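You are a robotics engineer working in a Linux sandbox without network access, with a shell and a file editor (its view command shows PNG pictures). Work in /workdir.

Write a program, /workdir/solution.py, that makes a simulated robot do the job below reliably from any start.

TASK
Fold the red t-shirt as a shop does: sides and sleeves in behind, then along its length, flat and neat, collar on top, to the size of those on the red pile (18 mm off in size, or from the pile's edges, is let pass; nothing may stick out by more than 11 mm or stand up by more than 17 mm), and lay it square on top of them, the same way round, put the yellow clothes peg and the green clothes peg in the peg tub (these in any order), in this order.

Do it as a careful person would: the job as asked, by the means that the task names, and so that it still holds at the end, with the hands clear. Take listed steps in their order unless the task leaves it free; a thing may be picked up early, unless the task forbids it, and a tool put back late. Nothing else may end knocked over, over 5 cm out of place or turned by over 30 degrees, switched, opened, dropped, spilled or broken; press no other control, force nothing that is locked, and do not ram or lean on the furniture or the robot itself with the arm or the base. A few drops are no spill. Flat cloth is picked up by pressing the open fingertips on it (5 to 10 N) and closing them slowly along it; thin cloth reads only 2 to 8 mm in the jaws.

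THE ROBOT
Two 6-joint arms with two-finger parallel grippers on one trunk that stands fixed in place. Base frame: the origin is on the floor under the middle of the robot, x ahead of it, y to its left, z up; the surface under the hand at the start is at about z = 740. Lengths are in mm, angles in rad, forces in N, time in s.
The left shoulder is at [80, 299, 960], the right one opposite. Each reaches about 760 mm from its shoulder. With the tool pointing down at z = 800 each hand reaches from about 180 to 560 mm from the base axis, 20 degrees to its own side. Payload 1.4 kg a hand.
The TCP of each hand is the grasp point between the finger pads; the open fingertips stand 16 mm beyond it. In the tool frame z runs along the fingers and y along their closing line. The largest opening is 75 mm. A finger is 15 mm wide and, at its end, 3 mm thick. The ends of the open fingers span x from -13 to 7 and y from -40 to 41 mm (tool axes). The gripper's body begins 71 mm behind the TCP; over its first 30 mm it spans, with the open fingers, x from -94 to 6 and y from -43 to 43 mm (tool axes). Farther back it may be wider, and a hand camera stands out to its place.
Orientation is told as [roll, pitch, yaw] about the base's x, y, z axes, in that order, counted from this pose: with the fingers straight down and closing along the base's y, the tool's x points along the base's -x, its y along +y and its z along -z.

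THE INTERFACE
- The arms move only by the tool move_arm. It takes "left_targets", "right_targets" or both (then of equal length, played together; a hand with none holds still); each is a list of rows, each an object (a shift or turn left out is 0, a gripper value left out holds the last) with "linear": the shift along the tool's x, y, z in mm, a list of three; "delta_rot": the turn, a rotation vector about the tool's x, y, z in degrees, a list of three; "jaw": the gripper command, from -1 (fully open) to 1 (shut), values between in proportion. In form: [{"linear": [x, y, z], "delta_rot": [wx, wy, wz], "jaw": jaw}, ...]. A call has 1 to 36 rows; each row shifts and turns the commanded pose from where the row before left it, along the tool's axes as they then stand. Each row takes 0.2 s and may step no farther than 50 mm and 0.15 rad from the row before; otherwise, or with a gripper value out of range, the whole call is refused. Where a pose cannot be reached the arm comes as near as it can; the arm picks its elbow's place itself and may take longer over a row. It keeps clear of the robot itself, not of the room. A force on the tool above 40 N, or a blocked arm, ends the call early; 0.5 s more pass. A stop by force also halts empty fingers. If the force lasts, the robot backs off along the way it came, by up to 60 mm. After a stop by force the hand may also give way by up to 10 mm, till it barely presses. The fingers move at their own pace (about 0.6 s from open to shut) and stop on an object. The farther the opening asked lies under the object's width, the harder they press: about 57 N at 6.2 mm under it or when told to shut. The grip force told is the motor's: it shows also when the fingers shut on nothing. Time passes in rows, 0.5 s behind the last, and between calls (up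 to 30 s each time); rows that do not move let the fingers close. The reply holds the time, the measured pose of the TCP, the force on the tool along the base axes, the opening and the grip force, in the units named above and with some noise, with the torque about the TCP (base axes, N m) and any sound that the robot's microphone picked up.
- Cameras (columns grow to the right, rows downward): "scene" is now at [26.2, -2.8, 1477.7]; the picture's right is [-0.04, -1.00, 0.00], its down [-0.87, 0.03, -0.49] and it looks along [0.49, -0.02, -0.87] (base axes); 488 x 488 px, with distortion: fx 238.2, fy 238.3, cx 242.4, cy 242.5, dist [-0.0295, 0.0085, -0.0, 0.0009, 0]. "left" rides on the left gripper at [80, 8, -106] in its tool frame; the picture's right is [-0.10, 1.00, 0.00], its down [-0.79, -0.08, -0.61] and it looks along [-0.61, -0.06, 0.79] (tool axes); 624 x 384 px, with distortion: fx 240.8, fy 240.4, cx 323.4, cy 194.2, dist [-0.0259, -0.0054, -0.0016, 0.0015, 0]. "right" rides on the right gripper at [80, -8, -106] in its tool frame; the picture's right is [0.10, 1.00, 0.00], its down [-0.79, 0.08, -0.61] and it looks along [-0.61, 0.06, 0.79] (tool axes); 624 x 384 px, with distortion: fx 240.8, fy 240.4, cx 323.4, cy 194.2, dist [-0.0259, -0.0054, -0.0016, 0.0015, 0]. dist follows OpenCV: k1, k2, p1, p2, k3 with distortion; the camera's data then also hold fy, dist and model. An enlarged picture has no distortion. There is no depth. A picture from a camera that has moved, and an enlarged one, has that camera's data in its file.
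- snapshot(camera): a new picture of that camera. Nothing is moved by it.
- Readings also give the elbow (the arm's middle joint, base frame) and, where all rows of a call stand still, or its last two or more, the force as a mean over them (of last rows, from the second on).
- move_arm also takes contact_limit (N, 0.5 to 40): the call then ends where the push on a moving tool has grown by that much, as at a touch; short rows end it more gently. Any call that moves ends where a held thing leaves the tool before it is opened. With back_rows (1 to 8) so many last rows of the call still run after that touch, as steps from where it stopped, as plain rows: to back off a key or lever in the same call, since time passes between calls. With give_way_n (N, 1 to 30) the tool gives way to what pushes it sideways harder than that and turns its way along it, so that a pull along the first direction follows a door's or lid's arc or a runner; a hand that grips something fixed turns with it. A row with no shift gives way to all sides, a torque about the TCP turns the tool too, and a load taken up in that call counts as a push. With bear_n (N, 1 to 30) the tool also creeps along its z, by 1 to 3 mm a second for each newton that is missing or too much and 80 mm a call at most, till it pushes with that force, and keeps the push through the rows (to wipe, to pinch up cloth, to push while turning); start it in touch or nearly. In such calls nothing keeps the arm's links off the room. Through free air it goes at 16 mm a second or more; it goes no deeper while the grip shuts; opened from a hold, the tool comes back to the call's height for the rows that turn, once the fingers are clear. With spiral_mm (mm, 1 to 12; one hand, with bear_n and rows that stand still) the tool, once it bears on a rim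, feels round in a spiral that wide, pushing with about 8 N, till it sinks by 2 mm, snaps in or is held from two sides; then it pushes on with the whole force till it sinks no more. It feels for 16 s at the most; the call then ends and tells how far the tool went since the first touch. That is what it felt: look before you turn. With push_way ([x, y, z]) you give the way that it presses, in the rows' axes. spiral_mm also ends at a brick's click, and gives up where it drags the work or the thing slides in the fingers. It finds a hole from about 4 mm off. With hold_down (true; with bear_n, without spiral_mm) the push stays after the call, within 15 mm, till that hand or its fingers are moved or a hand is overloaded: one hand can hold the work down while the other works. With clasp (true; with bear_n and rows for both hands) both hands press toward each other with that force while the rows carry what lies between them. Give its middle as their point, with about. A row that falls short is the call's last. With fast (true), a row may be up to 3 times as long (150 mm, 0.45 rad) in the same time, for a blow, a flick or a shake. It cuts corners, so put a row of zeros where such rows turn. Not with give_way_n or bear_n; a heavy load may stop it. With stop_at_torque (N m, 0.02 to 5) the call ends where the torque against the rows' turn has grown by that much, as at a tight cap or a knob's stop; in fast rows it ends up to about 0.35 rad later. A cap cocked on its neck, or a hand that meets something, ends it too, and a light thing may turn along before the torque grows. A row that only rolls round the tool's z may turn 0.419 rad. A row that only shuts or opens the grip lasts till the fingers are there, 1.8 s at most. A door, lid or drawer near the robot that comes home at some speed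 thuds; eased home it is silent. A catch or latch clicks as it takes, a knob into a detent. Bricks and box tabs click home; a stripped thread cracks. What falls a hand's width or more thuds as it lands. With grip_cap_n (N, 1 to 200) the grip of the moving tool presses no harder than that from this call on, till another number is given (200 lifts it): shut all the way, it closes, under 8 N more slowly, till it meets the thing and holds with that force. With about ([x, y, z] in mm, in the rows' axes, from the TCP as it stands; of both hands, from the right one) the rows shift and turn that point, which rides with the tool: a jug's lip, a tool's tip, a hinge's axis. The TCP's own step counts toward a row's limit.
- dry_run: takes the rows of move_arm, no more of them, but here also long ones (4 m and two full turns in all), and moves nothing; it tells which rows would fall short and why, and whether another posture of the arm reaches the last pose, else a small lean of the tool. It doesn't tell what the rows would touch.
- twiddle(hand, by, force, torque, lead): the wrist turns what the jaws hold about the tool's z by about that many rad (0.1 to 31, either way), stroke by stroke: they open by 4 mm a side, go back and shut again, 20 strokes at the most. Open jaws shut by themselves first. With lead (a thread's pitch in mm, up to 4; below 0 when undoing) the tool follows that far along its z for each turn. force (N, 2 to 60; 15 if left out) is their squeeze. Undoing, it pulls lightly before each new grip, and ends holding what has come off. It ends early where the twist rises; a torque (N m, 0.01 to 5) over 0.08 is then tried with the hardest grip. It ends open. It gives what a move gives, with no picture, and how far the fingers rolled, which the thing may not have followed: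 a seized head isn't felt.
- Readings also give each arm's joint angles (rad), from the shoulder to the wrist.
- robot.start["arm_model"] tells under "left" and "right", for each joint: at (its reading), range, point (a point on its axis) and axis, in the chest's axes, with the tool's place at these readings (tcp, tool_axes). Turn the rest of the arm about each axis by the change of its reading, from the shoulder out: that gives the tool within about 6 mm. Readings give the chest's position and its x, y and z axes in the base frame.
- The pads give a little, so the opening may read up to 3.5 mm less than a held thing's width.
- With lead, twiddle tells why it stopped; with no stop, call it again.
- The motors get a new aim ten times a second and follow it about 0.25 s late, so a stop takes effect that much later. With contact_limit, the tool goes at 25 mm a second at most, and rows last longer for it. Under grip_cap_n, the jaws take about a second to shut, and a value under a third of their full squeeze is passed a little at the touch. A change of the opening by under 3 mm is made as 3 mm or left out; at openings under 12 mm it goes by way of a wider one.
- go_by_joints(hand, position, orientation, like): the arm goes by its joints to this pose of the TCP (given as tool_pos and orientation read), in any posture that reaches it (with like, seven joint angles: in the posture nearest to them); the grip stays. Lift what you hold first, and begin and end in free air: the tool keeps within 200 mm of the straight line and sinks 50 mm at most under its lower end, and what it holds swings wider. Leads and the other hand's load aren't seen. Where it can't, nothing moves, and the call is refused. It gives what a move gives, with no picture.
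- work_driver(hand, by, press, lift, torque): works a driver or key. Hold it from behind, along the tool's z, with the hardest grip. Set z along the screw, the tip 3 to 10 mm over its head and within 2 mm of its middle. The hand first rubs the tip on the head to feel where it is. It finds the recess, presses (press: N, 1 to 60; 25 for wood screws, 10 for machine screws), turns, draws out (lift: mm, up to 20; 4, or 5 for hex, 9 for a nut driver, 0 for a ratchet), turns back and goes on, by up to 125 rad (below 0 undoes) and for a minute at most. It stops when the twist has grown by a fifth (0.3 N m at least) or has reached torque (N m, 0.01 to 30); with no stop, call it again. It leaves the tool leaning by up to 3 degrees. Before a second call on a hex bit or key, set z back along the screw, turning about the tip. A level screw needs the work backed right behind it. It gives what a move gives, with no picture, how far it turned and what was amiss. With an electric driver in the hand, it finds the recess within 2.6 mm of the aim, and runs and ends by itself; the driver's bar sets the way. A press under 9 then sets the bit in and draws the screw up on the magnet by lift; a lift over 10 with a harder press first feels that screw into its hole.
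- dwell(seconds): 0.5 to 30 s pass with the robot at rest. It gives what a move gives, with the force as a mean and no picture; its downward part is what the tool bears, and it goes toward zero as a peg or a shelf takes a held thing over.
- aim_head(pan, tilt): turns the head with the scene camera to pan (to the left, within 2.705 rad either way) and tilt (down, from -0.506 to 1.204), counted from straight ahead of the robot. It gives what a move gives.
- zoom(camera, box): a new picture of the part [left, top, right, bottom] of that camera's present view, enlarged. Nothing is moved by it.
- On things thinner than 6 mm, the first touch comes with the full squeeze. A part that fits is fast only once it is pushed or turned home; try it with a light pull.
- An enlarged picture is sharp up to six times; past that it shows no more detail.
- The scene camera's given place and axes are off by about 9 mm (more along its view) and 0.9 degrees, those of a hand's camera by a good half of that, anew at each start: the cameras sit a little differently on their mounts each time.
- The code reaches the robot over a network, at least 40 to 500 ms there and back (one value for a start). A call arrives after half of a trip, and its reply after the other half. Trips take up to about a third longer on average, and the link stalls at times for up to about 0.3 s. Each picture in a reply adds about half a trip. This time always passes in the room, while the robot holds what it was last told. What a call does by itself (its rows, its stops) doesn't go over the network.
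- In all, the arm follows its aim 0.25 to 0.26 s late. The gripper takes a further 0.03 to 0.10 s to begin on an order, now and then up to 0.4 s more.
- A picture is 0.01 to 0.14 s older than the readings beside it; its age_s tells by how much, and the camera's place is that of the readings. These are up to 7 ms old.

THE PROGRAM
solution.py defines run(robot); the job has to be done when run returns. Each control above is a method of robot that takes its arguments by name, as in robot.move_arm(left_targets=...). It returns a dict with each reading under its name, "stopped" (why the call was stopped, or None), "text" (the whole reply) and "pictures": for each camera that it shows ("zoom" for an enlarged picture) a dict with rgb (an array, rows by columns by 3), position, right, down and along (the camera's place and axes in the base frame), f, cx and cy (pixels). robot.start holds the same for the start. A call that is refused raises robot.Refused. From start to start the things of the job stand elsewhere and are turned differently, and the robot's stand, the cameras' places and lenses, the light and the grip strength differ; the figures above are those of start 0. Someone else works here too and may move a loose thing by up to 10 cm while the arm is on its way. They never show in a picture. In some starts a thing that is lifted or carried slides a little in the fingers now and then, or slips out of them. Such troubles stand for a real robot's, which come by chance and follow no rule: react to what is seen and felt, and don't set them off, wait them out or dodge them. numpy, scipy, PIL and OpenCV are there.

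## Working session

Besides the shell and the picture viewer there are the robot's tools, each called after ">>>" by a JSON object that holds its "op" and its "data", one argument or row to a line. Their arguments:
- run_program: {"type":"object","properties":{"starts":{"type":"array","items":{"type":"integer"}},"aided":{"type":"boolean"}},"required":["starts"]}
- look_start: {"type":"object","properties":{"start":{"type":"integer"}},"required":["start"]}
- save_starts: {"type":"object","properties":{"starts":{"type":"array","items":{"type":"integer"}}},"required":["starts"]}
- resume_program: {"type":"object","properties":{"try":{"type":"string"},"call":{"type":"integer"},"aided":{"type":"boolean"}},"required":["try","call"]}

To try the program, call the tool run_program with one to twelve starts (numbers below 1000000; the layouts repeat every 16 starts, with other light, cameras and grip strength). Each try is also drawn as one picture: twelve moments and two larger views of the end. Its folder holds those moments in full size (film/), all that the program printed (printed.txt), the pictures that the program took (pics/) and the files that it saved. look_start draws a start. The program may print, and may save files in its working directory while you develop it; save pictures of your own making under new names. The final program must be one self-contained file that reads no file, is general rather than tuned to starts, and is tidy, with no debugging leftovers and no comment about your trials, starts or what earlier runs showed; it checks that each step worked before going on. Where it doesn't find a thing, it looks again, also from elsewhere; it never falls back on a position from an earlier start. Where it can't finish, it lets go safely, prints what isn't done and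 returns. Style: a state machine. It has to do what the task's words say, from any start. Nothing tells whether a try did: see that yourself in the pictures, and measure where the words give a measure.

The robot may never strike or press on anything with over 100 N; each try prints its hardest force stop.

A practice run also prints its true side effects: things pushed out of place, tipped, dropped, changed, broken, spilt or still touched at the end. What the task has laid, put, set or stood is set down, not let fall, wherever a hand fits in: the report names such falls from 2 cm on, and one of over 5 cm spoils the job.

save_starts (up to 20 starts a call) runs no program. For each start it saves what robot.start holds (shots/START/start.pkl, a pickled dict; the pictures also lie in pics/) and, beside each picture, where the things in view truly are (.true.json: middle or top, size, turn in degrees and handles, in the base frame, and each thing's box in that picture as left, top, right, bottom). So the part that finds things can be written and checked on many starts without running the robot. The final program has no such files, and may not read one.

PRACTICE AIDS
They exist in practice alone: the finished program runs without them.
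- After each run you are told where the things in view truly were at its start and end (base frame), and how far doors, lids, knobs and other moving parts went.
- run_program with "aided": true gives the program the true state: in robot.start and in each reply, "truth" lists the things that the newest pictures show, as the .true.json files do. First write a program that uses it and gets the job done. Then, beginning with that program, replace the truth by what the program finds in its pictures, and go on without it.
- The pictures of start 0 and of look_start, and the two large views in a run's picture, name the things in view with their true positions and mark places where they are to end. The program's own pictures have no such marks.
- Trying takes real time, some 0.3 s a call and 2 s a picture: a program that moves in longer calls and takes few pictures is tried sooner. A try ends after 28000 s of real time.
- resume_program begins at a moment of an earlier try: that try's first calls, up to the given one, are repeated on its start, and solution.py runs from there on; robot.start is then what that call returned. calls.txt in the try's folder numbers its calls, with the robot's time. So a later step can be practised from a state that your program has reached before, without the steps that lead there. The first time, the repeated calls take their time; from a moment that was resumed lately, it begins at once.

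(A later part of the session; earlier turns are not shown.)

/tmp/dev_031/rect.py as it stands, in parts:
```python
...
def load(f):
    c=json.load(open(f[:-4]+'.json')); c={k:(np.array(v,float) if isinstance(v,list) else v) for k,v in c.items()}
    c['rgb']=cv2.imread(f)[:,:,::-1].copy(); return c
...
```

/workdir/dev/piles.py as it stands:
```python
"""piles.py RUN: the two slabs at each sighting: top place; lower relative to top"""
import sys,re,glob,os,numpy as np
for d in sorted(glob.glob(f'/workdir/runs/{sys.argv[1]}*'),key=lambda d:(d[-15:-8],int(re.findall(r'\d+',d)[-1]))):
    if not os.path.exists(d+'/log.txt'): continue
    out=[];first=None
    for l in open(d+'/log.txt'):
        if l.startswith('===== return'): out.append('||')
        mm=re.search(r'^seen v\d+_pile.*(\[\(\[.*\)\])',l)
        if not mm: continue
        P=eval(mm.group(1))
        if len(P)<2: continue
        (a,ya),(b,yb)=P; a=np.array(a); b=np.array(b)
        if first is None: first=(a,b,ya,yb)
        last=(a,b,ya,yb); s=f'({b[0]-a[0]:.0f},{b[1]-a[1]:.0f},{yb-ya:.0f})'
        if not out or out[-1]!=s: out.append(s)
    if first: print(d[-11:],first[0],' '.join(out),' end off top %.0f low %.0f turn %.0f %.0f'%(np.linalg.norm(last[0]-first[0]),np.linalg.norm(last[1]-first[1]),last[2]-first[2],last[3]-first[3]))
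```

View /tmp/a.png

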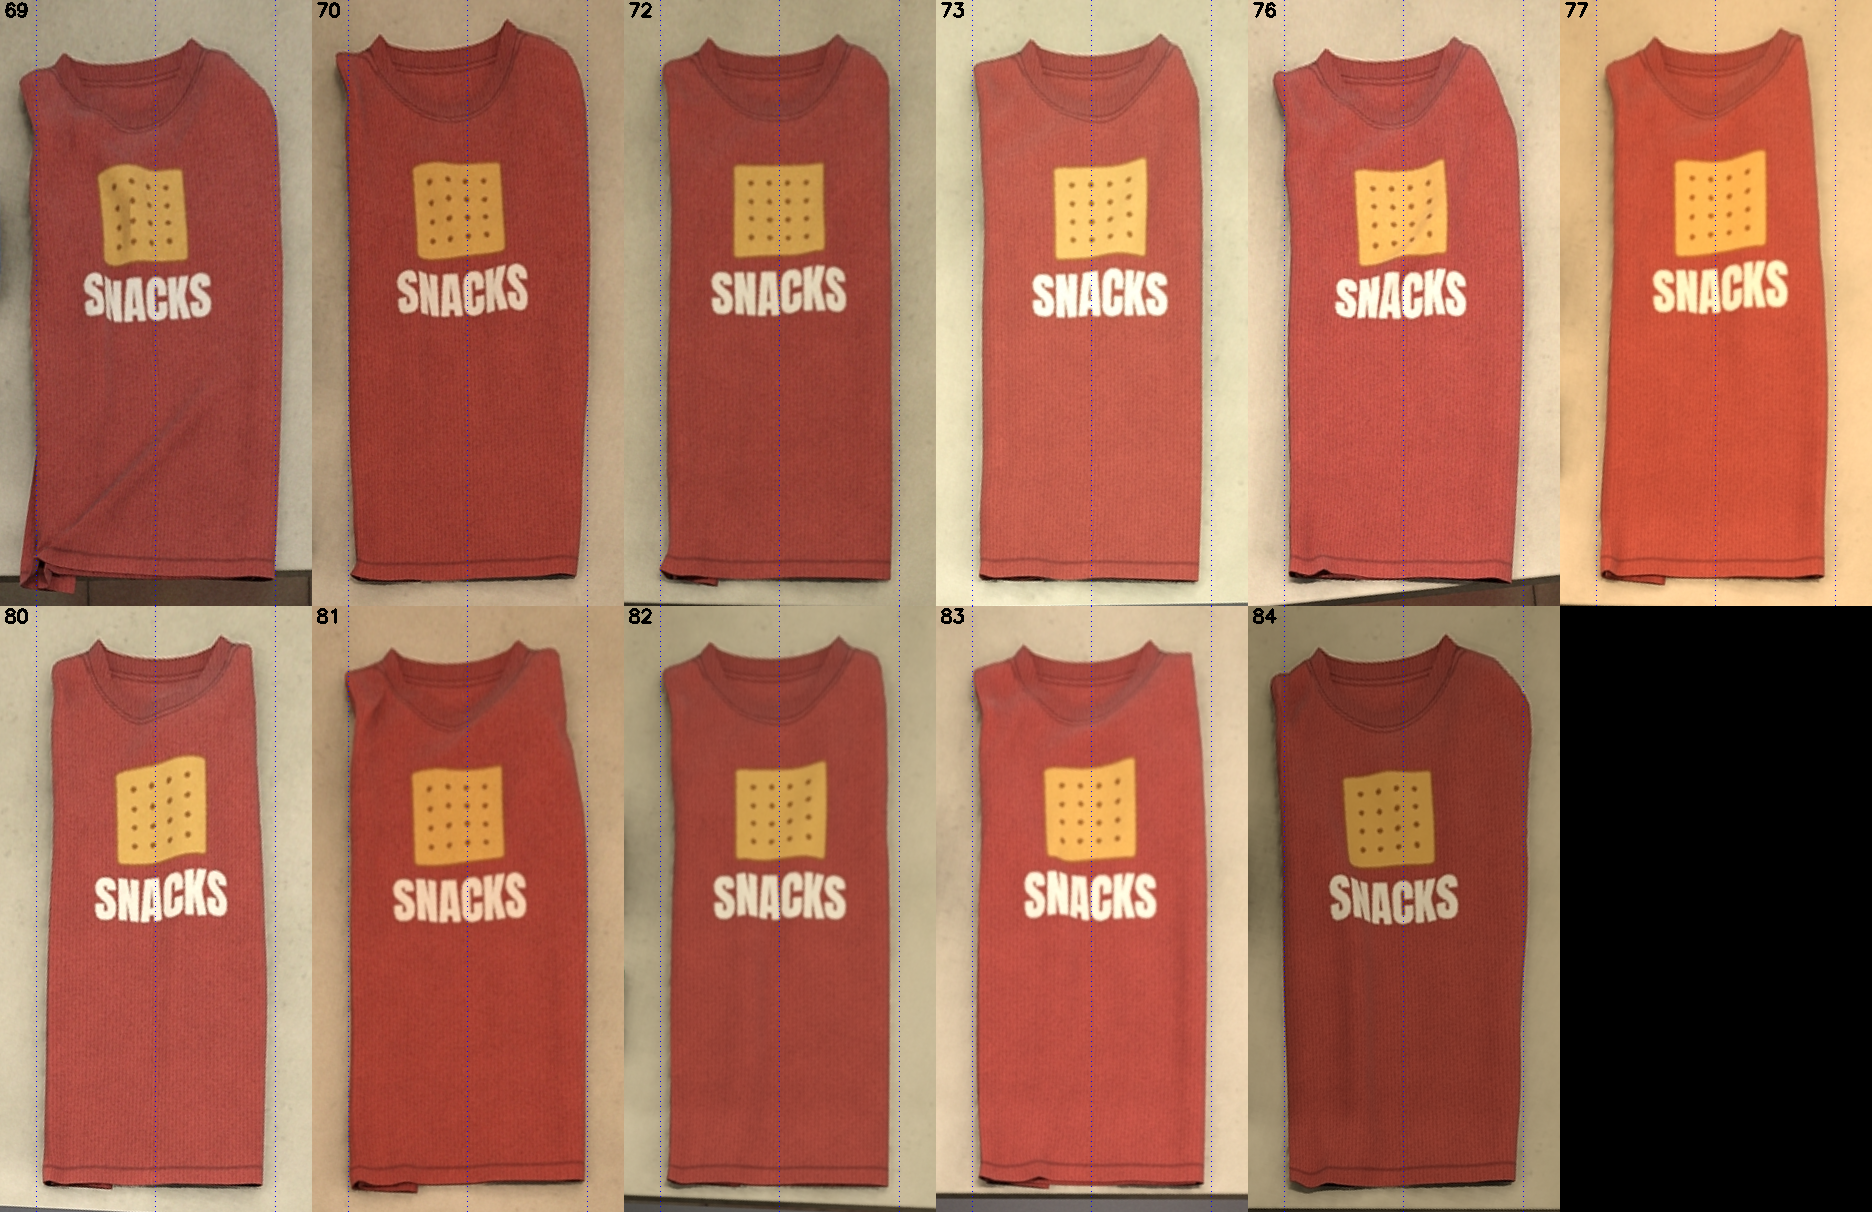

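```bash
cd /workdir; for s in 70 72 83; do grep "=====" runs/034_start$s/log.txt | awk '{printf "%s t=%s w=%d; ", $2,$4,$6-p; p=$6} END{print ""}'; done; for r in 031 032 033 034; do for d in runs/${r}_start*; do s=${d##*start}; echo -n "$r L$((s%16)) $s "; grep -h "seen.*strip" $d/log.txt | head -1 | sed 's/.*top_z/z/' | tr '\n' ' '; grep -h "strip widths" $d/log.txt | head -1 | sed 's/length.*//' ; done; done | sort -k2,2V -k1,1 | grep widths
```

```text
calibrate t=0.0 w=5522; survey t=82.9 w=145; clear_lane t=89.4 w=4; take_shirt t=89.4 w=1; fold_sides t=116.4 w=235; fetch_pile t=137.8 w=247; take_middle t=155.1 w=35; lay_on_pile t=176.6 w=200; check_shirt t=195.8 w=328; return_pile t=210.4 w=25; put_pegs t=248.1 w=348; end t=293.1 w=72; 
calibrate t=0.0 w=5562; survey t=76.8 w=122; clear_lane t=85.8 w=7; take_shirt t=85.8 w=2; fold_sides t=117.7 w=339; fetch_pile t=138.8 w=188; take_middle t=151.8 w=25; lay_on_pile t=173.0 w=187; check_shirt t=191.5 w=287; return_pile t=205.9 w=26; put_pegs t=219.7 w=107; end t=262.6 w=79; 
calibrate t=0.0 w=5521; survey t=93.4 w=148; clear_lane t=100.2 w=5; take_shirt t=120.2 w=28; fold_sides t=151.4 w=310; fetch_pile t=172.9 w=188; take_middle t=192.6 w=37; lay_on_pile t=216.4 w=246; check_shirt t=236.2 w=329; return_pile t=252.3 w=23; put_pegs t=272.1 w=193; end t=316.4 w=78; 
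031 L0 0 z 761.0 neck [473, 5, 742] own [[-2, 49, 742], [0, -22, 741], [383, 65, 741], [382, -60, 748]] strip widths [200.8 197.3] 
032 L0 32 z 769.0 neck [477, 6, 742] own [[-1, 42, 742], [13, -59, 741], [383, 41, 741], [390, -41, 747]] strip widths [207.9 218.9] 
033 L0 48 z 762.0 neck [476, -3, 742] own [[-1, 45, 742], [1, -26, 741], [372, 70, 741], [391, -47, 752]] strip widths [204.1 196.4] 
031 L1 1 z 768.0 neck [470, 7, 742] own [[-8, 56, 742], [3, -48, 742], [382, 57, 741], [382, -55, 755]] strip widths [196.8 201.4] 
032 L1 33 z 769.0 neck [475, 5, 742] own [[3, 42, 742], [0, -39, 741], [385, 38, 741], [391, -42, 746]] strip widths [213.2 213.6] 
033 L1 49 z 763.0 neck [474, 11, 742] own [[-7, 49, 742], [4, -20, 741], [390, 55, 741], [385, -52, 745]] strip widths [198.5 200.8] 
034 L1 81 z 768.0 neck [472, 10, 742] own [[-7, 46, 742], [5, -37, 742], [389, 32, 741], [379, -52, 759]] strip widths [212.5 208.5] 
031 L2 2 z 777.0 neck [482, 21, 742] own [[12, 20, 742], [49, 14, 742], [393, 36, 741], [389, -42, 753]] strip widths [182.1 219.8] 
032 L2 34 z 769.0 neck [473, -6, 742] own [[0, 54, 742], [-4, -47, 742], [397, 9, 741], [386, -53, 758]] strip widths [222.1 193.5] 
033 L2 50 z 760.0 neck [476, 9, 742] own [[-1, 49, 742], [2, -37, 741], [379, 56, 741], [389, -61, 746]] strip widths [212.5 199.2] 
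034 L2 82 z 761.0 neck [475, 4, 742] own [[-1, 35, 742], [0, -20, 741], [386, 69, 741], [387, -62, 747]] strip widths [195.9 190.3] 
031 L3 3 z 763.0 neck [473, 9, 742] own [[-1, 47, 742], [8, -29, 742], [394, 56, 741], [389, -49, 746]] strip widths [197.4 203. ] 
033 L3 51 z 766.0 neck [472, 11, 742] own [[-4, 53, 742], [1, -25, 741], [383, 59, 741], [385, -57, 746]] strip widths [199.  201.6] 
034 L3 83 z 766.0 neck [473, 3, 742] own [[-2, 51, 742], [1, -33, 741], [401, 27, 741], [378, -46, 753]] strip widths [204.6 199.3] 
031 L4 4 031 L5 5 z 766.0 neck [473, 5, 742] own [[13, 125, 743], [10, -47, 729], [380, 75, 741], [374, -50, 745]] strip widths [211.5 188.8] 
033 L4 68 z 770.0 neck [484, 18, 742] own [[14, 32, 742], [49, 9, 742], [379, 33, 741], [394, -29, 752]] strip widths [195.8 228.3] 
034 L4 84 z 768.0 neck [474, 18, 742] own [[-2, 46, 742], [11, -30, 741], [392, 17, 741], [385, -42, 754]] strip widths [203.7 228.3] 
032 L5 37 z 766.0 neck [473, 17, 742] own [[-12, 73, 738], [9, -87, 741], [391, 38, 741], [367, -47, 748]] strip widths [223.4 210.1] 
033 L5 53 z 765.0 neck [470, 13, 742] own [[-7, 63, 733], [9, -27, 732], [380, 62, 741], [373, -23, 748]] strip widths [209.7 195.5] 
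034 L5 69 z 770.0 neck [466, 24, 742] own [[-8, 83, 732], [1, -53, 739], [383, 26, 741], [375, -40, 748]] strip widths [219.3 224.5] 
031 L6 6 z 763.0 neck [477, 7, 742] own [[5, 40, 742], [5, -32, 742], [391, 53, 741], [390, -50, 748]] strip widths [203.6 204.7] 
032 L6 38 z 769.0 neck [479, 5, 742] own [[3, 45, 742], [13, -57, 742], [383, 56, 741], [388, -46, 752]] strip widths [202.9 206.8] 
033 L6 54 z 760.0 neck [478, 12, 742] own [[0, 43, 742], [8, -23, 741], [393, 55, 741], [391, -58, 745]] strip widths [196.7 202.6] 
034 L6 70 z 765.0 neck [479, 21, 742] own [[0, 43, 742], [15, -23, 742], [391, 34, 741], [386, -46, 750]] strip widths [206.  219.3] 
031 L7 7 z 761.0 neck [474, 8, 742] own [[-4, 44, 742], [2, -20, 741], [389, 59, 741], [383, -59, 746]] strip widths [196.8 198.7] 
033 L7 55 z 760.0 neck [475, 14, 742] own [[-3, 47, 742], [2, -36, 741], [378, 50, 741], [386, -58, 746]] strip widths [210.7 204.4] 
031 L8 8 z 769.0 neck [471, 14, 742] own [[-1, 53, 742], [0, -40, 742], [382, 43, 741], [379, -45, 753]] strip widths [210.6 204.6] 
032 L8 40 z 763.0 neck [474, -2, 742] own [[-1, 44, 742], [2, -38, 742], [372, 60, 741], [386, -43, 746]] strip widths [209.2 204.5] 
033 L8 56 z 766.0 neck [473, 14, 742] own [[-4, 80, 742], [2, -50, 741], [371, 46, 741], [382, -40, 745]] strip widths [224.5 212.6] 
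034 L8 72 z 764.0 neck [474, 6, 742] own [[-5, 56, 742], [4, -21, 741], [383, 62, 741], [378, -61, 753]] strip widths [200.4 195.4] 
031 L9 9 z 765.0 neck [474, 4, 742] own [[-3, 41, 742], [0, -30, 742], [380, 65, 741], [382, -59, 751]] strip widths [200.  193.1] 
033 L9 57 033 L12 60 z 766.0 neck [475, -6, 742] own [[0, 58, 742], [-2, -24, 741], [376, 83, 741], [390, -50, 746]] strip widths [199.  186.8] 
034 L9 73 z 761.0 neck [473, -3, 742] own [[-1, 43, 742], [2, -8, 741], [378, 73, 741], [387, -51, 751]] strip widths [195.5 193.8] 
032 L10 58 z 764.0 neck [476, 6, 742] own [[0, 52, 742], [10, -28, 742], [397, 44, 741], [385, -36, 747]] strip widths [210.9 210.1] 
032 L11 43 z 765.0 neck [477, 15, 742] own [[-5, 53, 742], [4, -53, 742], [393, 25, 741], [380, -48, 755]] strip widths [219.4 219.5] 
031 L12 12 z 768.0 neck [474, -3, 742] own [[-4, 69, 742], [-1, -47, 741], [377, 86, 741], [387, -50, 745]] strip widths [204.8 183.7] 
032 L12 44 z 763.0 neck [473, 9, 742] own [[-2, 47, 742], [4, -32, 742], [377, 46, 741], [389, -45, 756]] strip widths [209.6 213.3] 
034 L12 76 z 763.0 neck [469, 12, 742] own [[0, 45, 742], [2, -31, 742], [371, 51, 741], [388, -43, 755]] strip widths [203.5 210.3] 
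032 L13 45 z 766.0 neck [470, -2, 742] own [[0, 46, 742], [0, -34, 742], [383, -29, 741], [378, -53, 752]] strip widths [207.6 189.3] 
034 L13 77 z 766.0 neck [476, -3, 742] own [[-6, 46, 742], [1, -23, 741], [399, 29, 741], [381, -64, 752]] strip widths [205.4 177.3] 
032 L14 46 032 L4 52 z 767.0 neck [474, 13, 742] own [[2, 48, 742], [5, -34, 741], [389, 32, 741], [385, -43, 746]] strip widths [212.7 219.6] 
033 L14 62 z 765.0 neck [472, 13, 742] own [[-2, 42, 742], [5, -25, 741], [385, 46, 741], [371, -36, 745]] strip widths [197.8 209.3] 
031 L15 15 z 761.0 neck [474, 8, 742] own [[-3, 28, 742], [4, -22, 742], [383, 69, 741], [389, -64, 753]] strip widths [197.9 194.2] 
034 L15 79 034 L0 80 z 767.0 neck [476, -6, 742] own [[-3, 40, 742], [2, -14, 741], [391, 15, 741], [379, -64, 754]] strip widths [200.  180.7] 
```

```bash
cd /workdir; sed -n '/===== fold_sides/,/===== fetch_pile/p' runs/034_start70/log.txt | cut -c1-170;  sed -n '/===== fold_sides/,/===== fetch_pile/p' runs/034_start80/log.txt | cut -c1-170; sed -n '/===== return_pile/,/===== put_pegs/p' runs/034_start82/log.txt | cut -c1-250 | head -40
```

```text
===== fold_sides 105 116.4 wall 5907
  #107 t=121.4 move_arm 21  l:w3.0 F[-0.1, 0.3, -1.8] r:w2.6 F[-1.3, -0.3, -1.0]  
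left at [ 235.2   25.2 1136.3] err [ 3.7 -0.9 -4.7] w 3.0 tool z [-25.7 -74.5 -61.6]
right at [ 657.7   32.8 1152.9] err [ -3.7   6.8 -18.1] w 2.6 tool z [ 89.7  39.8 -19.2]
  #109 t=125.2 move_arm 15  l:w3.0 F[0.9, 0.1, -2.1] r:w2.6 F[2.5, 0.6, -0.2]  
left at [ 234.9 -202.3  937.7] err [  4.    1.6 -15.3] w 3.0 tool z [-44.3 -74.3 -50.2]
right at [ 659.2 -204.2  941.3] err [ -2.7  -0.2 -11.6] w 2.6 tool z [ 61.5   9.8 -78.3]
  #111 t=129.0 move_arm 15  l:w2.6 F[0.1, -0.4, 1.1] r:w2.6 F[-4.0, -2.7, 1.1]  
left at [233.6   6.  755.7] err [-1.8 -4.1  2.6] w 2.6 tool z [-40.4 -29.6 -86.5]
right at [652.9   9.9 750. ] err [-4.5 -0.  -2.9] w 2.6 tool z [ 72.    8.4 -68.9]
  #112 t=130.0 move_arm 1  l:w21.8 F[0.3, 0.3, 0.1] r:w21.8 F[-1.5, -1.4, 0.0]  
  #114 t=132.1 move_arm 7  l:w21.8 F[0.9, -0.2, 0.1] r:w21.8 F[1.4, 0.8, 0.6]  
  #116 t=137.8 move_arm 25  l:w21.8 F[-0.3, -0.6, -0.5] r:w21.8 F[-0.9, 0.8, 0.0]  
  #117 t=137.8 zoom  {'camera': 'scene', 'box': [131, 177, 317, 362]}   
seen v06_strip scene [206.8 -84.4] -1.5 top_z 765.0 neck [479, 21, 742] own [[0, 43, 742], [15, -23, 742], [391, 34, 741], [386, -46, 750]]
strip widths [206.  219.3] length 502.33663686832836 edges [ 106.7 -108.6]
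===== fetch_pile 117 137.8 wall 6154
===== fold_sides 118 135.1 wall 6046
  #120 t=140.1 move_arm 20  l:w3.8 F[1.3, -0.2, 1.0] r:w3.6 F[-2.5, -1.2, -1.2]  
left at [ 221.4   24.6 1137.2] err [ 5.9 -1.5 -3.2] w 3.8 tool z [-23.1 -76.1 -60.6]
right at [ 658.7   29.  1163.6] err [-2.6  3.  -7.9] w 3.6 tool z [ 90.2  39.5 -17.3]
  #122 t=143.8 move_arm 13  l:w3.8 F[1.5, -1.5, -0.7] r:w3.4 F[2.9, 1.0, 0.9]  
left at [ 220.3 -201.9  938.7] err [  5.3   1.9 -14.2] w 3.8 tool z [-32.8 -75.3 -57.1]
right at [ 655.1 -204.8  938.8] err [ -6.8  -0.9 -14.1] w 3.4 tool z [ 60.4   8.9 -79.2]
  #124 t=147.7 move_arm 15  l:w4.0 F[-0.2, 0.7, 0.2] r:w3.6 F[4.7, 4.0, 0.1]  
left at [217.6   3.9 755. ] err [-1.8 -6.2  1.9] w 4.0 tool z [-39.8 -29.3 -86.9]
right at [655.5   9.3 748.2] err [-1.8 -0.6 -4.7] w 3.6 tool z [ 72.7   8.3 -68.1]
  #125 t=148.8 move_arm 1  l:w21.8 F[-0.4, -0.8, -0.3] r:w22.5 F[4.7, 4.4, -0.4]  
  #127 t=151.1 move_arm 7  l:w21.8 F[0.5, 0.2, 0.0] r:w22.5 F[2.4, 1.5, 0.4]  
  #129 t=156.7 move_arm 24  l:w21.8 F[-0.4, -0.5, -0.3] r:w22.5 F[0.0, 0.2, 1.0]  
  #130 t=156.7 zoom  {'camera': 'scene', 'box': [160, 195, 300, 335]}   
seen v07_strip scene [213.5 -83.6] 0.8 top_z 767.0 neck [476, -6, 742] own [[-3, 40, 742], [2, -14, 741], [391, 15, 741], [379, -64, 754]]
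strip widths [200.  180.7] length 492.222598384877 edges [ 94.5 -96.4]
===== fetch_pile 130 156.7 wall 6222
===== return_pile 188 289.1 wall 7037
home off [-104.1  378.3] 5.371216589654885
  #190 t=292.2 move_arm 9  r:w70.0 F[0.1, -0.1, -0.4]  
  #192 t=294.6 move_arm 6  r:w69.7 F[-2.4, 1.1, 15.6]  
pressed [-9.1  1.1  3.5] [-2.4  1.1 15.6]
  #194 t=301.5 move_arm 28  r:w69.7 F[-3.1, 7.1, 15.2]  
drag miss [ 10.3 -11.5] 5.0 [-3.1  7.1 15.2]
  #196 t=303.4 move_arm 3  r:w69.7 F[-5.0, 8.4, 15.5]  
drag miss [ 9.  -9.9] 6.3 [-5.   8.4 15.5]
  #198 t=305.3 move_arm 3  r:w69.7 F[-1.5, 3.5, 10.2]  
drag miss [-0.7 14.6] 7.6 [-1.5  3.5 10.2]
drag end [-0.7 14.6] [-1.5  3.5 10.2]
  #200 t=308.6 move_arm 10  r:w70.0 F[-1.1, 1.9, -0.5]  
  #202 t=312.1 move_arm 11  l:w29.5 F[0.6, 0.5, 0.1] r:w70.0 F[0.2, 0.7, 0.1]  
  #203 t=312.1 zoom  {'camera': 'scene', 'box': [299, 146, 444, 291]}   
load share 0.7
seen v13_pile scene [ 452.4 -710.1] -1.3 ERR [  4.4 -21.3] -0.8 [([459.0, -675.0], -89.0), ([457.0, -683.0], -91.0)]
home off [  8.7 -14.1] 0.2586781263434618
  #205 t=316.3 move_arm 11  r:w70.0 F[4.1, -4.0, 1.0]  
  #207 t=319.2 move_arm 8  r:w70.0 F[0.1, 0.5, 16.0]  
pressed [-6.1  4.   2.4] [ 0.1  0.5 16. ]
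  #209 t=321.4 move_arm 5  r:w70.0 F[4.2, -5.6, 12.5]  
drag miss [-9.8 14. ] 5.0 [ 4.2 -5.6 12.5]
  #211 t=323.3 move_arm 3  r:w70.0 F[3.6, -6.0, 13.6]  
drag miss [-9.1 13.3] 6.3 [ 3.6 -6.  13.6]
  #213 t=325.7 move_arm 3  r:w70.0 F[0.3, 0.0, 3.7] stopped in row 3 (right hand): the arm was blocked; the commanded pose is now the measured one stops so far: 1 | stopped in row 3 (right hand): the arm was blocked; the commanded pose is now the mea
TROUBLE return_pile stopped in row 3 (right hand): the arm was blocked; the commanded pose is now the measured one
^^^^^^^^^^^^^^^^^^^^^^^^^^^^^^^^^^
  File "solution.py", line 1138, in slide
    body.run({"right": [pressed(pose(knots[1]), pull)] * 2}, settle=False)
    ~~~~~~~~^^^^^^^^^^^^^^^^^^^^^^^^^^^^^^^^^^^^^^^^^^^^^^^^^^^^^^^^^^^^^^
  File "solution.py", line 380, in run
    reply = self.send(commands, {s: list(w) + [w[-1]] * 2 for s, w in (widths or {}).items()}, **options)
  File "solution.py", line 369, in send
    raise Trouble(reply["stopped"] or "a hand could not go all the way")
<run_path>.Trouble: stopped in row 3 (right hand): the arm was blocked; the commanded pose is now the measured one

  #214 t=325.7 snapshot  {'camera': 'scene'}   
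  #215 t=327.8 dwell  {'seconds': 0.6} l:w29.5 F[-0.3, -0.5, -0.4] r:w70.0 F[-0.2, -0.2, 2.7]  stops so far: 1
  #216 t=329.4 move_arm 1 {'grip_cap_n': 200} l:w44.4 F[-0.5, -0.4, 0.1] r:w43.6 F[1.6, -2.8, 1.1]  stops so far: 1
```

```bash
cd /workdir; for s in 69 70 72 73 76 77 80 81 83 84; do echo "== $s"; sed -n '/===== return_pile/,/===== put_pegs/p' runs/034_start$s/log.txt | grep "home off\|pressed\|drag\|seen\|share" | cut -c1-150; done; echo; for d in runs/033_start*; do echo $d $(grep -h "REL" $d/log.txt | sed 's/corners.*//' | tr '\n' ' ') $(grep -h TOP $d/log.txt | tr '\n' ' '); done; python3 dev/piles.py 033
```

```text
== 69
home off [-226.4  256.5] 22.62634109520357
pressed [-7.5  2.4 -0.6] [-1.   1.1 16.5]
drag miss [ 4.2 -3.7] 5.0 [-3.1  5.9 16.1]
drag end [ 4.2 -3.7] [-3.1  5.9 16.1]
load share 1.0
seen v13_pile scene [ 478.8 -680.7] -17.0 ERR [ 1.1 -2.2] -1.0 [([462.0, -674.0], -106.0), ([458.0, -684.0], -109.0)]
home off [1.7 9.3] 3.2908467232715037
== 70
home off [-75. 338.] 2.273561689233014
pressed [-8.1  0.7  0.3] [ 0.6  0.7 15.5]
drag miss [ 9.4 -8.3] 5.0 [-4.2  9.2 14.3]
drag miss [ 9.1 -7.8] 6.1 [-1.5  6.4 15.6]
drag miss [ 8.7 -6.7] 7.2 [-4.1  9.4 14.2]
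drag end [ 1.9 13.4] [-5.3  9.1 11.9]
load share 0.77
seen v11_pile scene [ 426.1 -682. ] 2.3 ERR [-0.4 -1.7] 0.4 [([436.0, -677.0], -88.0), ([434.0, -688.0], -91.0)]
home off [  1.4 -12.9] 1.476145741099477
pressed [-6.2  3.6 -1.4] [-2.4  2.4 12.9]
drag miss [-3.6 11.7] 5.0 [ 2.  -8.1 13.9]
drag miss [-0.4  0.5] 6.3 [-2.9 -2.  10.8]
drag end [-0.4  0.5] [-2.9 -2.  10.8]
load share 0.68
seen v12_pile scene None  [([436.0, -677.0], -88.0), ([434.0, -688.0], -91.0)]
load share 0.57
seen v13_pile hand None  [([436.0, -677.0], -88.0), ([434.0, -688.0], -91.0)]
load share 0.83
seen v14_pile scene [ 422.  -674.7] 1.9 ERR [-4.2  5.7] 0.1 [([436.0, -677.0], -88.0), ([434.0, -688.0], -91.0)]
home off [-2.6 -5.6] 1.1023494841966615
== 72
home off [  4.4 105.6] 3.0166510807175717
pressed [-10.    1.9   2.3] [-0.3  1.3 15.7]
drag miss [-3.1 -1.4] 5.0 [ 0.7  6.8 14.1]
drag end [-3.1 -1.4] [ 0.7  6.8 14.1]
load share 0.97
seen v12_pile scene [ 359.2 -423.1] -1.3 ERR [-0.4 -7.9] -3.1 [([365.0, -412.0], -88.0), ([363.0, -421.0], -91.0)]
home off [ 4.6 -0.2] -2.8239385690012084
== 73
home off [ 16.  154.6] -9.555074670406327
pressed [-8.3  3.2  2.8] [-0.7  0.6 16.6]
drag miss [ 0.1 -4.9] 5.0 [-0.5  7.  15.1]
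drag end [ 0.1 -4.9] [-0.5  7.  15.1]
load share 0.87
seen v12_pile scene [ 370.6 -459.1] 9.5 ERR [ 0.2 -8.9] -2.6 [([362.0, -457.0], -79.0), ([364.0, -460.0], -82.0)]
home off [4.  8.7] -4.377256758960367
== 76
home off [-299.7  212.1] 12.334709729167443
pressed [-9.8  4.1  1. ] [-2.5 -0.5 15.9]
drag miss [ 3.8 -4.1] 5.0 [-3.1  2.6 12.5]
drag miss [ 3.7 -3.4] 5.6 [-6.8  5.2 14.5]
drag end [ 3.7 -3.4] [-6.8  5.2 14.5]
load share 0.99
seen v14_pile scene [ 614.9 -585.1] -7.2 ERR [-1.9 -1.8] 0.1 [([597.0, -597.0], -99.0), ([593.0, -611.0], -102.0)]
home off [-0.5 11.5] 2.9259973891821307
pressed [-10.4   7.1  -0.7] [ 1.3 -2.4 15.5]
drag miss [ 0.5 -6.3] 5.0 [-1.3  6.2 12.8]
drag miss [ 0.6 -6.3] 5.7 [-3.8  8.1 13.7]
drag miss [ 1.1 -4.9] 6.4 [-1.   7.  15.2]
drag end [ 1.1 -4.9] [-1.   7.  15.2]
load share 1.0
seen v15_pile scene [ 614.8 -585. ] -5.6 ERR [-2.  -1.7] 1.7 [([597.0, -597.0], -99.0), ([593.0, -611.0], -102.0)]
home off [-0.6 11.6] 4.569659133610035
== 77
home off [-80.2 274. ] 13.868401519030842
pressed [-9.8  0.9  3.8] [-1.2  1.8 16.2]
drag miss [-2.3  0.1] 5.0 [-0.8  5.7 13.1]
drag end [-2.3  0.1] [-0.8  5.7 13.1]
load share 0.83
seen v13_pile scene [ 392.5 -608.4] -17.6 ERR [  3.6 -36.4] -10.4 [([403.0, -569.0], -97.0), ([401.0, -584.0], -100.0)]
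home off [ 6.9 -5.7] -7.48267831688983
pressed [-5.8  2.5  1.1] [-1.7  1.4 15. ]
drag miss [-2.4  2.4] 5.0 [ 4.7 -4.3 15. ]
drag end [-2.4  2.4] [ 4.7 -4.3 15. ]
load share 0.89
seen v14_pile scene [ 390.8 -605.3] -15.6 ERR [  1.5 -33.6] -8.4 [([403.0, -569.0], -97.0), ([401.0, -584.0], -100.0)]
home off [ 4.7 -2.9] -5.448946322262677
== 80
home off [ -8.6 223.6] 5.658936466345365
pressed [-11.8  -0.2   4. ] [-0.6  2.1 17.2]
drag miss [ 1.1 -0.8] 5.0 [-1.5  6.  11.8]
drag end [ 1.1 -0.8] [-1.5  6.  11.8]
load share 0.78
seen v12_pile scene [ 350.  -532.4] -4.4 ERR [ -2.5 -11.4] -2.3 [([367.0, -507.0], -90.0), ([365.0, -518.0], -93.0)]
home off [1.8 6.9] -1.5691097363533357
== 81
home off [ 17.7 255. ] -3.1413663814115473
pressed [-8.1  1.   2.7] [-0.3 -0.4 15.4]
drag miss [-2.3 -7.4] 5.0 [-1.7  7.8 13.7]
drag miss [-2.7 -6. ] 5.8 [-2.   9.3 15.2]
drag miss [-2.1 -5.4] 6.4 [-2.6  9.1 13.7]
drag end [-4.   7.1] [-1.7  7.  12.1]
load share 0.88
seen v12_pile scene [ 362.1 -590.8] 2.3 ERR [-0.1 -1.5] -3.4 [([364.0, -592.0], -85.0), ([366.0, -597.0], -88.0)]
home off [ 4.9 -8.7] -3.56097381714003
== 83
home off [-58.8 329.8] 2.880572169584831
pressed [-7.1  1.2  2.3] [-1.   0.9 16. ]
drag miss [-1.7 -0.1] 5.0 [ 0.2  4.2 14.3]
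drag end [-1.7 -0.1] [ 0.2  4.2 14.3]
load share 0.93
seen v13_pile scene [ 424.6 -650.7] 0.8 ERR [-1.1  0.4] -0.7 [([413.0, -650.0], -89.0), ([410.0, -661.0], -92.0)]
home off [ 8.9 -1.2] -0.936090061167336
== 84
home off [-17.7 356.9] 6.481336611532011
pressed [-6.3  3.   3.4] [-2.3 -0.9 13.7]
drag miss [  6. -11.] 5.0 [-0.9  6.2 12.5]
drag miss [ 6. -8.] 6.2 [-4.1 10.2 12.5]
drag miss [5.1 5.7] 7.1 [-3.8 11.1 11.3]
drag end [5.1 5.7] [-3.8 11.1 11.3]
load share 0.52
seen v13_pile scene None  [([372.0, -685.0], -86.0), ([368.0, -694.0], -89.0)]
load share 0.93
seen v14_pile hand [ 351.7 -733.7] -4.1 ERR [ -5.7 -43.2] -6.7 [([372.0, -685.0], -86.0), ([368.0, -694.0], -89.0)]
home off [-0.2 -5.8] -0.8340261632339439

runs/033_start48
runs/033_start49
runs/033_start50
runs/033_start51
runs/033_start53
runs/033_start54
runs/033_start55
runs/033_start56
runs/033_start57
runs/033_start60
runs/033_start62
runs/033_start68
033_start48 [ 363. -525.] (-3,-9,-2) (3,-17,-2) (4,-16,-2)  end off top 218 low 211 turn 6 6
033_start49 [ 358. -585.] (2,-5,-3) (-2,-13,-3)  end off top 257 low 249 turn -3 -3
033_start50 [ 455. -680.] (-2,-9,-3) (3,-7,-3)  end off top 372 low 373 turn 5 5
033_start51 [ 403. -647.] (-2,-8,-2) (1,-11,-3)  end off top 329 low 326 turn 3 2
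033_start53 [ 457. -684.] (-5,-5,-3) (-2,-8,-3)  end off top 345 low 342 turn 22 22
033_start54 [ 436. -666.] (-2,-8,-2) (3,-22,-2)  end off top 352 low 337 turn 1 1
033_start55 [ 347. -588.] (-4,-13,-3) (-2,-14,-2)  end off top 250 low 249 turn 11 12
033_start56 [ 361. -420.] (-2,-7,-3) (2,-7,-3)  end off top 87 low 87 turn 3 3
033_start57 [ 362. -474.] (3,-1,-3)  end off top 0 low 0 turn 0 0
033_start60 [ 593. -609.] (-4,-13,-2) (1,-12,-3)  end off top 374 low 371 turn 12 11
033_start62 [ 362. -510.] (3,-4,-3) (0,-14,-2) (0,-15,-2)  end off top 186 low 175 turn -3 -2
033_start68 [ 370. -723.] (-3,-10,-3) (-3,-11,-2) (-2,-9,-2)  end off top 358 low 359 turn 3 4
```

```bash
cd /workdir; python3 - <<'E'
import json
for t in json.load(open('shots/8/pics/000_scene.true.json'))['things'] if isinstance(json.load(open('shots/8/pics/000_scene.true.json')),dict) else json.load(open('shots/8/pics/000_scene.true.json')): print(t)
E
grep -n "def shove" -A32 dev/e13.py dev/e14.py | cut -c1-220 | head -70; ls runs | sed 's/_start.*//' | uniq | tr '\n' ' '
```

```text
{'name': 'red t-shirt', 'centre': [494.0, -95.0, 742.0], 'corners': [[621.0, -370.0, 743.0], [621.0, 179.0, 743.0], [234.0, 87.0, 742.0], [234.0, -277.0, 743.0]], 'top_z': 747.0, 'own_corners': [[234.0, 87.0, 742.0], [234.0, -277.0, 743.0], [621.0, -370.0, 743.0], [621.0, 179.0, 743.0]], 'lies_open': 1.0, 'neck': [718.0, -95.0, 742.0], 'box': [194, 173, 312, 271]}
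{'name': 'yellow clothes peg', 'centre': [362.0, 314.0, 748.0], 'size': [80.0, 23.0, 16.0], 'yaw': 3.0, 'tilt': 0, 'foot_top_z': [740.0, 756.0], 'box': [157, 234, 163, 254]}
{'name': 'tub', 'top': [485.0, 290.0, 744.0], 'size': [123.0, 88.0], 'yaw': -90.0}
{'name': 'green clothes peg', 'centre': [265.0, 125.0, 748.0], 'size': [80.0, 23.0, 16.0], 'yaw': 168.0, 'tilt': 0, 'foot_top_z': [740.0, 756.0], 'box': [203, 253, 212, 273]}
{'name': 'peg tub', 'centre': [485.0, 290.0, 760.0], 'size': [135.0, 100.0, 40.0], 'yaw': -90.0, 'tilt': 0, 'foot_top_z': [740.0, 780.0], 'box': [155, 202, 184, 228]}
{'name': 'folded red t-shirt', 'centre': [361.0, -420.0, 771.0], 'size': [215.0, 244.0, 21.0], 'yaw': -88.0, 'tilt': 0, 'foot_top_z': [761.0, 781.0], 'box': [312, 206, 363, 258]}
dev/e13.py:342:    def shove(self, start, end, sign, pitch, lead, side="right"):
dev/e13.py-343-        body = self.body
dev/e13.py-344-        way = Frame(start.origin, (start.angle + end.angle) / 2).local(end.origin)
dev/e13.py-345-        u = np.clip(-WIDTH / 2 * way[0] / abs(way[1]), -70, 70)
dev/e13.py-346-        def pose(t, gap, z=TABLE + 8):
dev/e13.py-347-            frame = Frame(start.origin + t * (end.origin - start.origin), start.angle + t * (end.angle - start.angle))
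dev/e13.py-348-            return at(frame.world([u, sign * (WIDTH / 2 + lead + gap)]), z), attitude(frame.angle - np.pi / 2, pitch)
dev/e13.py-349-        body.travel({side: pose(0, 22, TABLE + 120)}, {side: 72})
dev/e13.py-350-        body.follow({side: [pose(0, 22, TABLE + z) for z in (90, 60, 35, 18, 8)] + [pose(0, g) for g in (11, 0)]})
dev/e13.py-351-        self.hand('shove%d' % sign, side)
dev/e13.py-352-        body.follow({side: [pose(t, 0) for t in fractions(int(np.linalg.norm(way) / 18) + 2)]}); err(body, side)
dev/e13.py-353-        body.follow({side: [pose(1, g, TABLE + z) for g, z in ((8, 9), (18, 14), (22, 40), (22, 80), (22, 120))]})
dev/e13.py-354-
dev/e13.py-355-    def see_pile(self, name):
dev/e13.py-356-        self.body.travel(PARK); self.shot(name, box=((190, 0), (700, 0), (190, -800), (700, -800))); self.pile = self.true_pile()
dev/e13.py-357-        P = {round(t['centre'][2] / 20): t for t in self.robot.piles}; self.lower = self.true_frame(P[min(P)], 90)
dev/e13.py-358-
dev/e13.py-359-    def fetch_pile(self):
dev/e13.py-360-        self.measure_packet('e0', 244)
dev/e13.py-361-        edge = self.packet.world(self.outline)[:, 1].min()
dev/e13.py-362-        angle = 0.14
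dev/e13.py-363-        target = Frame((self.near - 25 + LENGTH / 2, edge - 12 - 107.5 * np.cos(angle) - 122 * np.sin(angle)), angle)
dev/e13.py-364-        self.drag(self.pile, Frame(target.world([0, -45]), angle), PILE_TOP, 12)
dev/e13.py-365-        self.see_pile('e1')
dev/e13.py-366-        self.shove(self.lower, target, -1, 0, 6)
dev/e13.py-367-        self.see_pile('e2'); log('pile off target', target.local(self.pile.origin), np.degrees(self.pile.angle - angle))
dev/e13.py-368-
dev/e13.py-369-    def stack(self):
dev/e13.py-370-        frame, pile = self.packet, self.pile
dev/e13.py-371-        self.grip_corners('f1', self.opt['bag'], 8, CLOTH + 1)
dev/e13.py-372-        u, wide = self.grip_u, self.opt['wide']
dev/e13.py-373-        hang = u + 12
dev/e13.py-374-        self.go([self.held(frame, u * (1 - t) + 30 * t, TABLE + 22 + (hang - 22) * t ** 0.9, t, wide * min(1, 3 * t)) for t in fractions(10)])
002 003 004 005 006 007 008 009 010 011 012 013 014 015 016 017 018 019 020 021 022 023 024 025 026 027 028 029 030 031 032 033 034 
```

```bash
cd /workdir; grep -n "def return_pile" -A16 dev/e13.py | cut -c1-200; for d in runs/025*; do echo == $d; grep -n "stopped in\|pile off\|home" $d/log.txt | cut -c1-330 | head -8; done; ls runs/025_start0 | head -60 | tr '\n' ' '
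```

```text
388:    def return_pile(self):
389-        if self.opt['back'] == 'push':
390-            t = min(1, 95 / np.linalg.norm(self.home.origin - self.lower.origin))
391-            mid = Frame(self.lower.origin + t * (self.home.origin - self.lower.origin), self.lower.angle + t * (self.home.angle - self.lower.angle))
392-            self.shove(self.lower, mid, 1, 0.8, 6, 'left'); self.body.travel({"left": PARK["left"]})
393-            if t < 1: self.shove(mid, self.home, 1, 0.8, 6)
394-        else: self.drag(self.pile, self.home, PILE_TOP + 10, 10)
395-        self.body.travel({"right": (at(self.right.base + min(480, np.linalg.norm(self.home.origin - self.right.base)) * unit(self.home.origin - self.right.base), 950), attitude(self.home.angle - 0
396-        self.body.travel({"right": (np.array([330., -60, 930]), attitude(0.8))})
397-        self.shot('g1', box=self.home.world(rectangle(300, 300)))
398-        now = self.true_pile(); log('pile back', self.home.local(now.origin), np.degrees(now.angle - self.home.angle))
399-
400-def resample(knots, step):
401-    lengths = np.r_[0, np.cumsum(np.linalg.norm(np.diff(knots, axis=0), axis=1))]
402-    marks = lengths[-1] * fractions(int(lengths[-1] / step) + 1)
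403-    return np.stack([np.interp(marks, lengths, column) for column in knots.T], axis=1)
404-
== runs/025_start0
== runs/025_start1
183:pile off target [-14.8  26.7] 6.478479476582838
== runs/025_start12
200:pile off target [-3.1  2.4] 3.413269298838987
== runs/025_start15
== runs/025_start2
== runs/025_start3
== runs/025_start4
183:pile off target [-14.9  20.2] 3.5187496234038376
225:  #221 t=260.1 move_arm 9  l:w72.5 F[2.1, -4.8, -1.1] stopped in row 8 (left hand): the force on the tool passed its limit at 40 N (the readings are from after the stop); the commanded pose is now the measured one stops so far: 1, the hardest at 40 N | stopped in row 8 (left hand): the force on the tool passed its limit at 4
226:trouble stopped in row 8 (left hand): the force on the tool passed its limit at 40 N (the readings are from after the stop); the commanded pose is now the measured one
== runs/025_start5
207:pile off target [-5.1  9.2] 2.584967907104928
256:  #260 t=329.6 move_arm 15  r:w72.0 F[2.4, -1.2, 0.6] stopped in row 12 (right hand): the force on the tool passed its limit at 40 N (the readings are from after the stop); the commanded pose is now the measured one stops so far: 1, the hardest at 40 N | stopped in row 12 (right hand): the force on the tool passed its limit 
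257:trouble stopped in row 12 (right hand): the force on the tool passed its limit at 40 N (the readings are from after the stop); the commanded pose is now the measured one
== runs/025_start6
== runs/025_start7
== runs/025_start8
193:pile off target [-22.2   0.2] 5.692269479944657
== runs/025_start9
c2.jpg c2.pkl c2left.jpg c2left.pkl c2right.jpg c2right.pkl calls.txt d0.jpg d0.pkl d1.jpg d1.pkl d1left.jpg d1left.pkl d1right.jpg d1right.pkl d2.jpg d2.pkl d2left.jpg d2left.pkl d2right.jpg d2right.pkl film film.png log.txt pics printed.txt r0.jpg r0.pkl s0.jpg s0.pkl solution.py state_clear_pegs.pkl state_fold_sides.pkl state_roll.pkl state_setup.pkl state_take_up.pkl state_tuck.pkl trouble.jpg 
```

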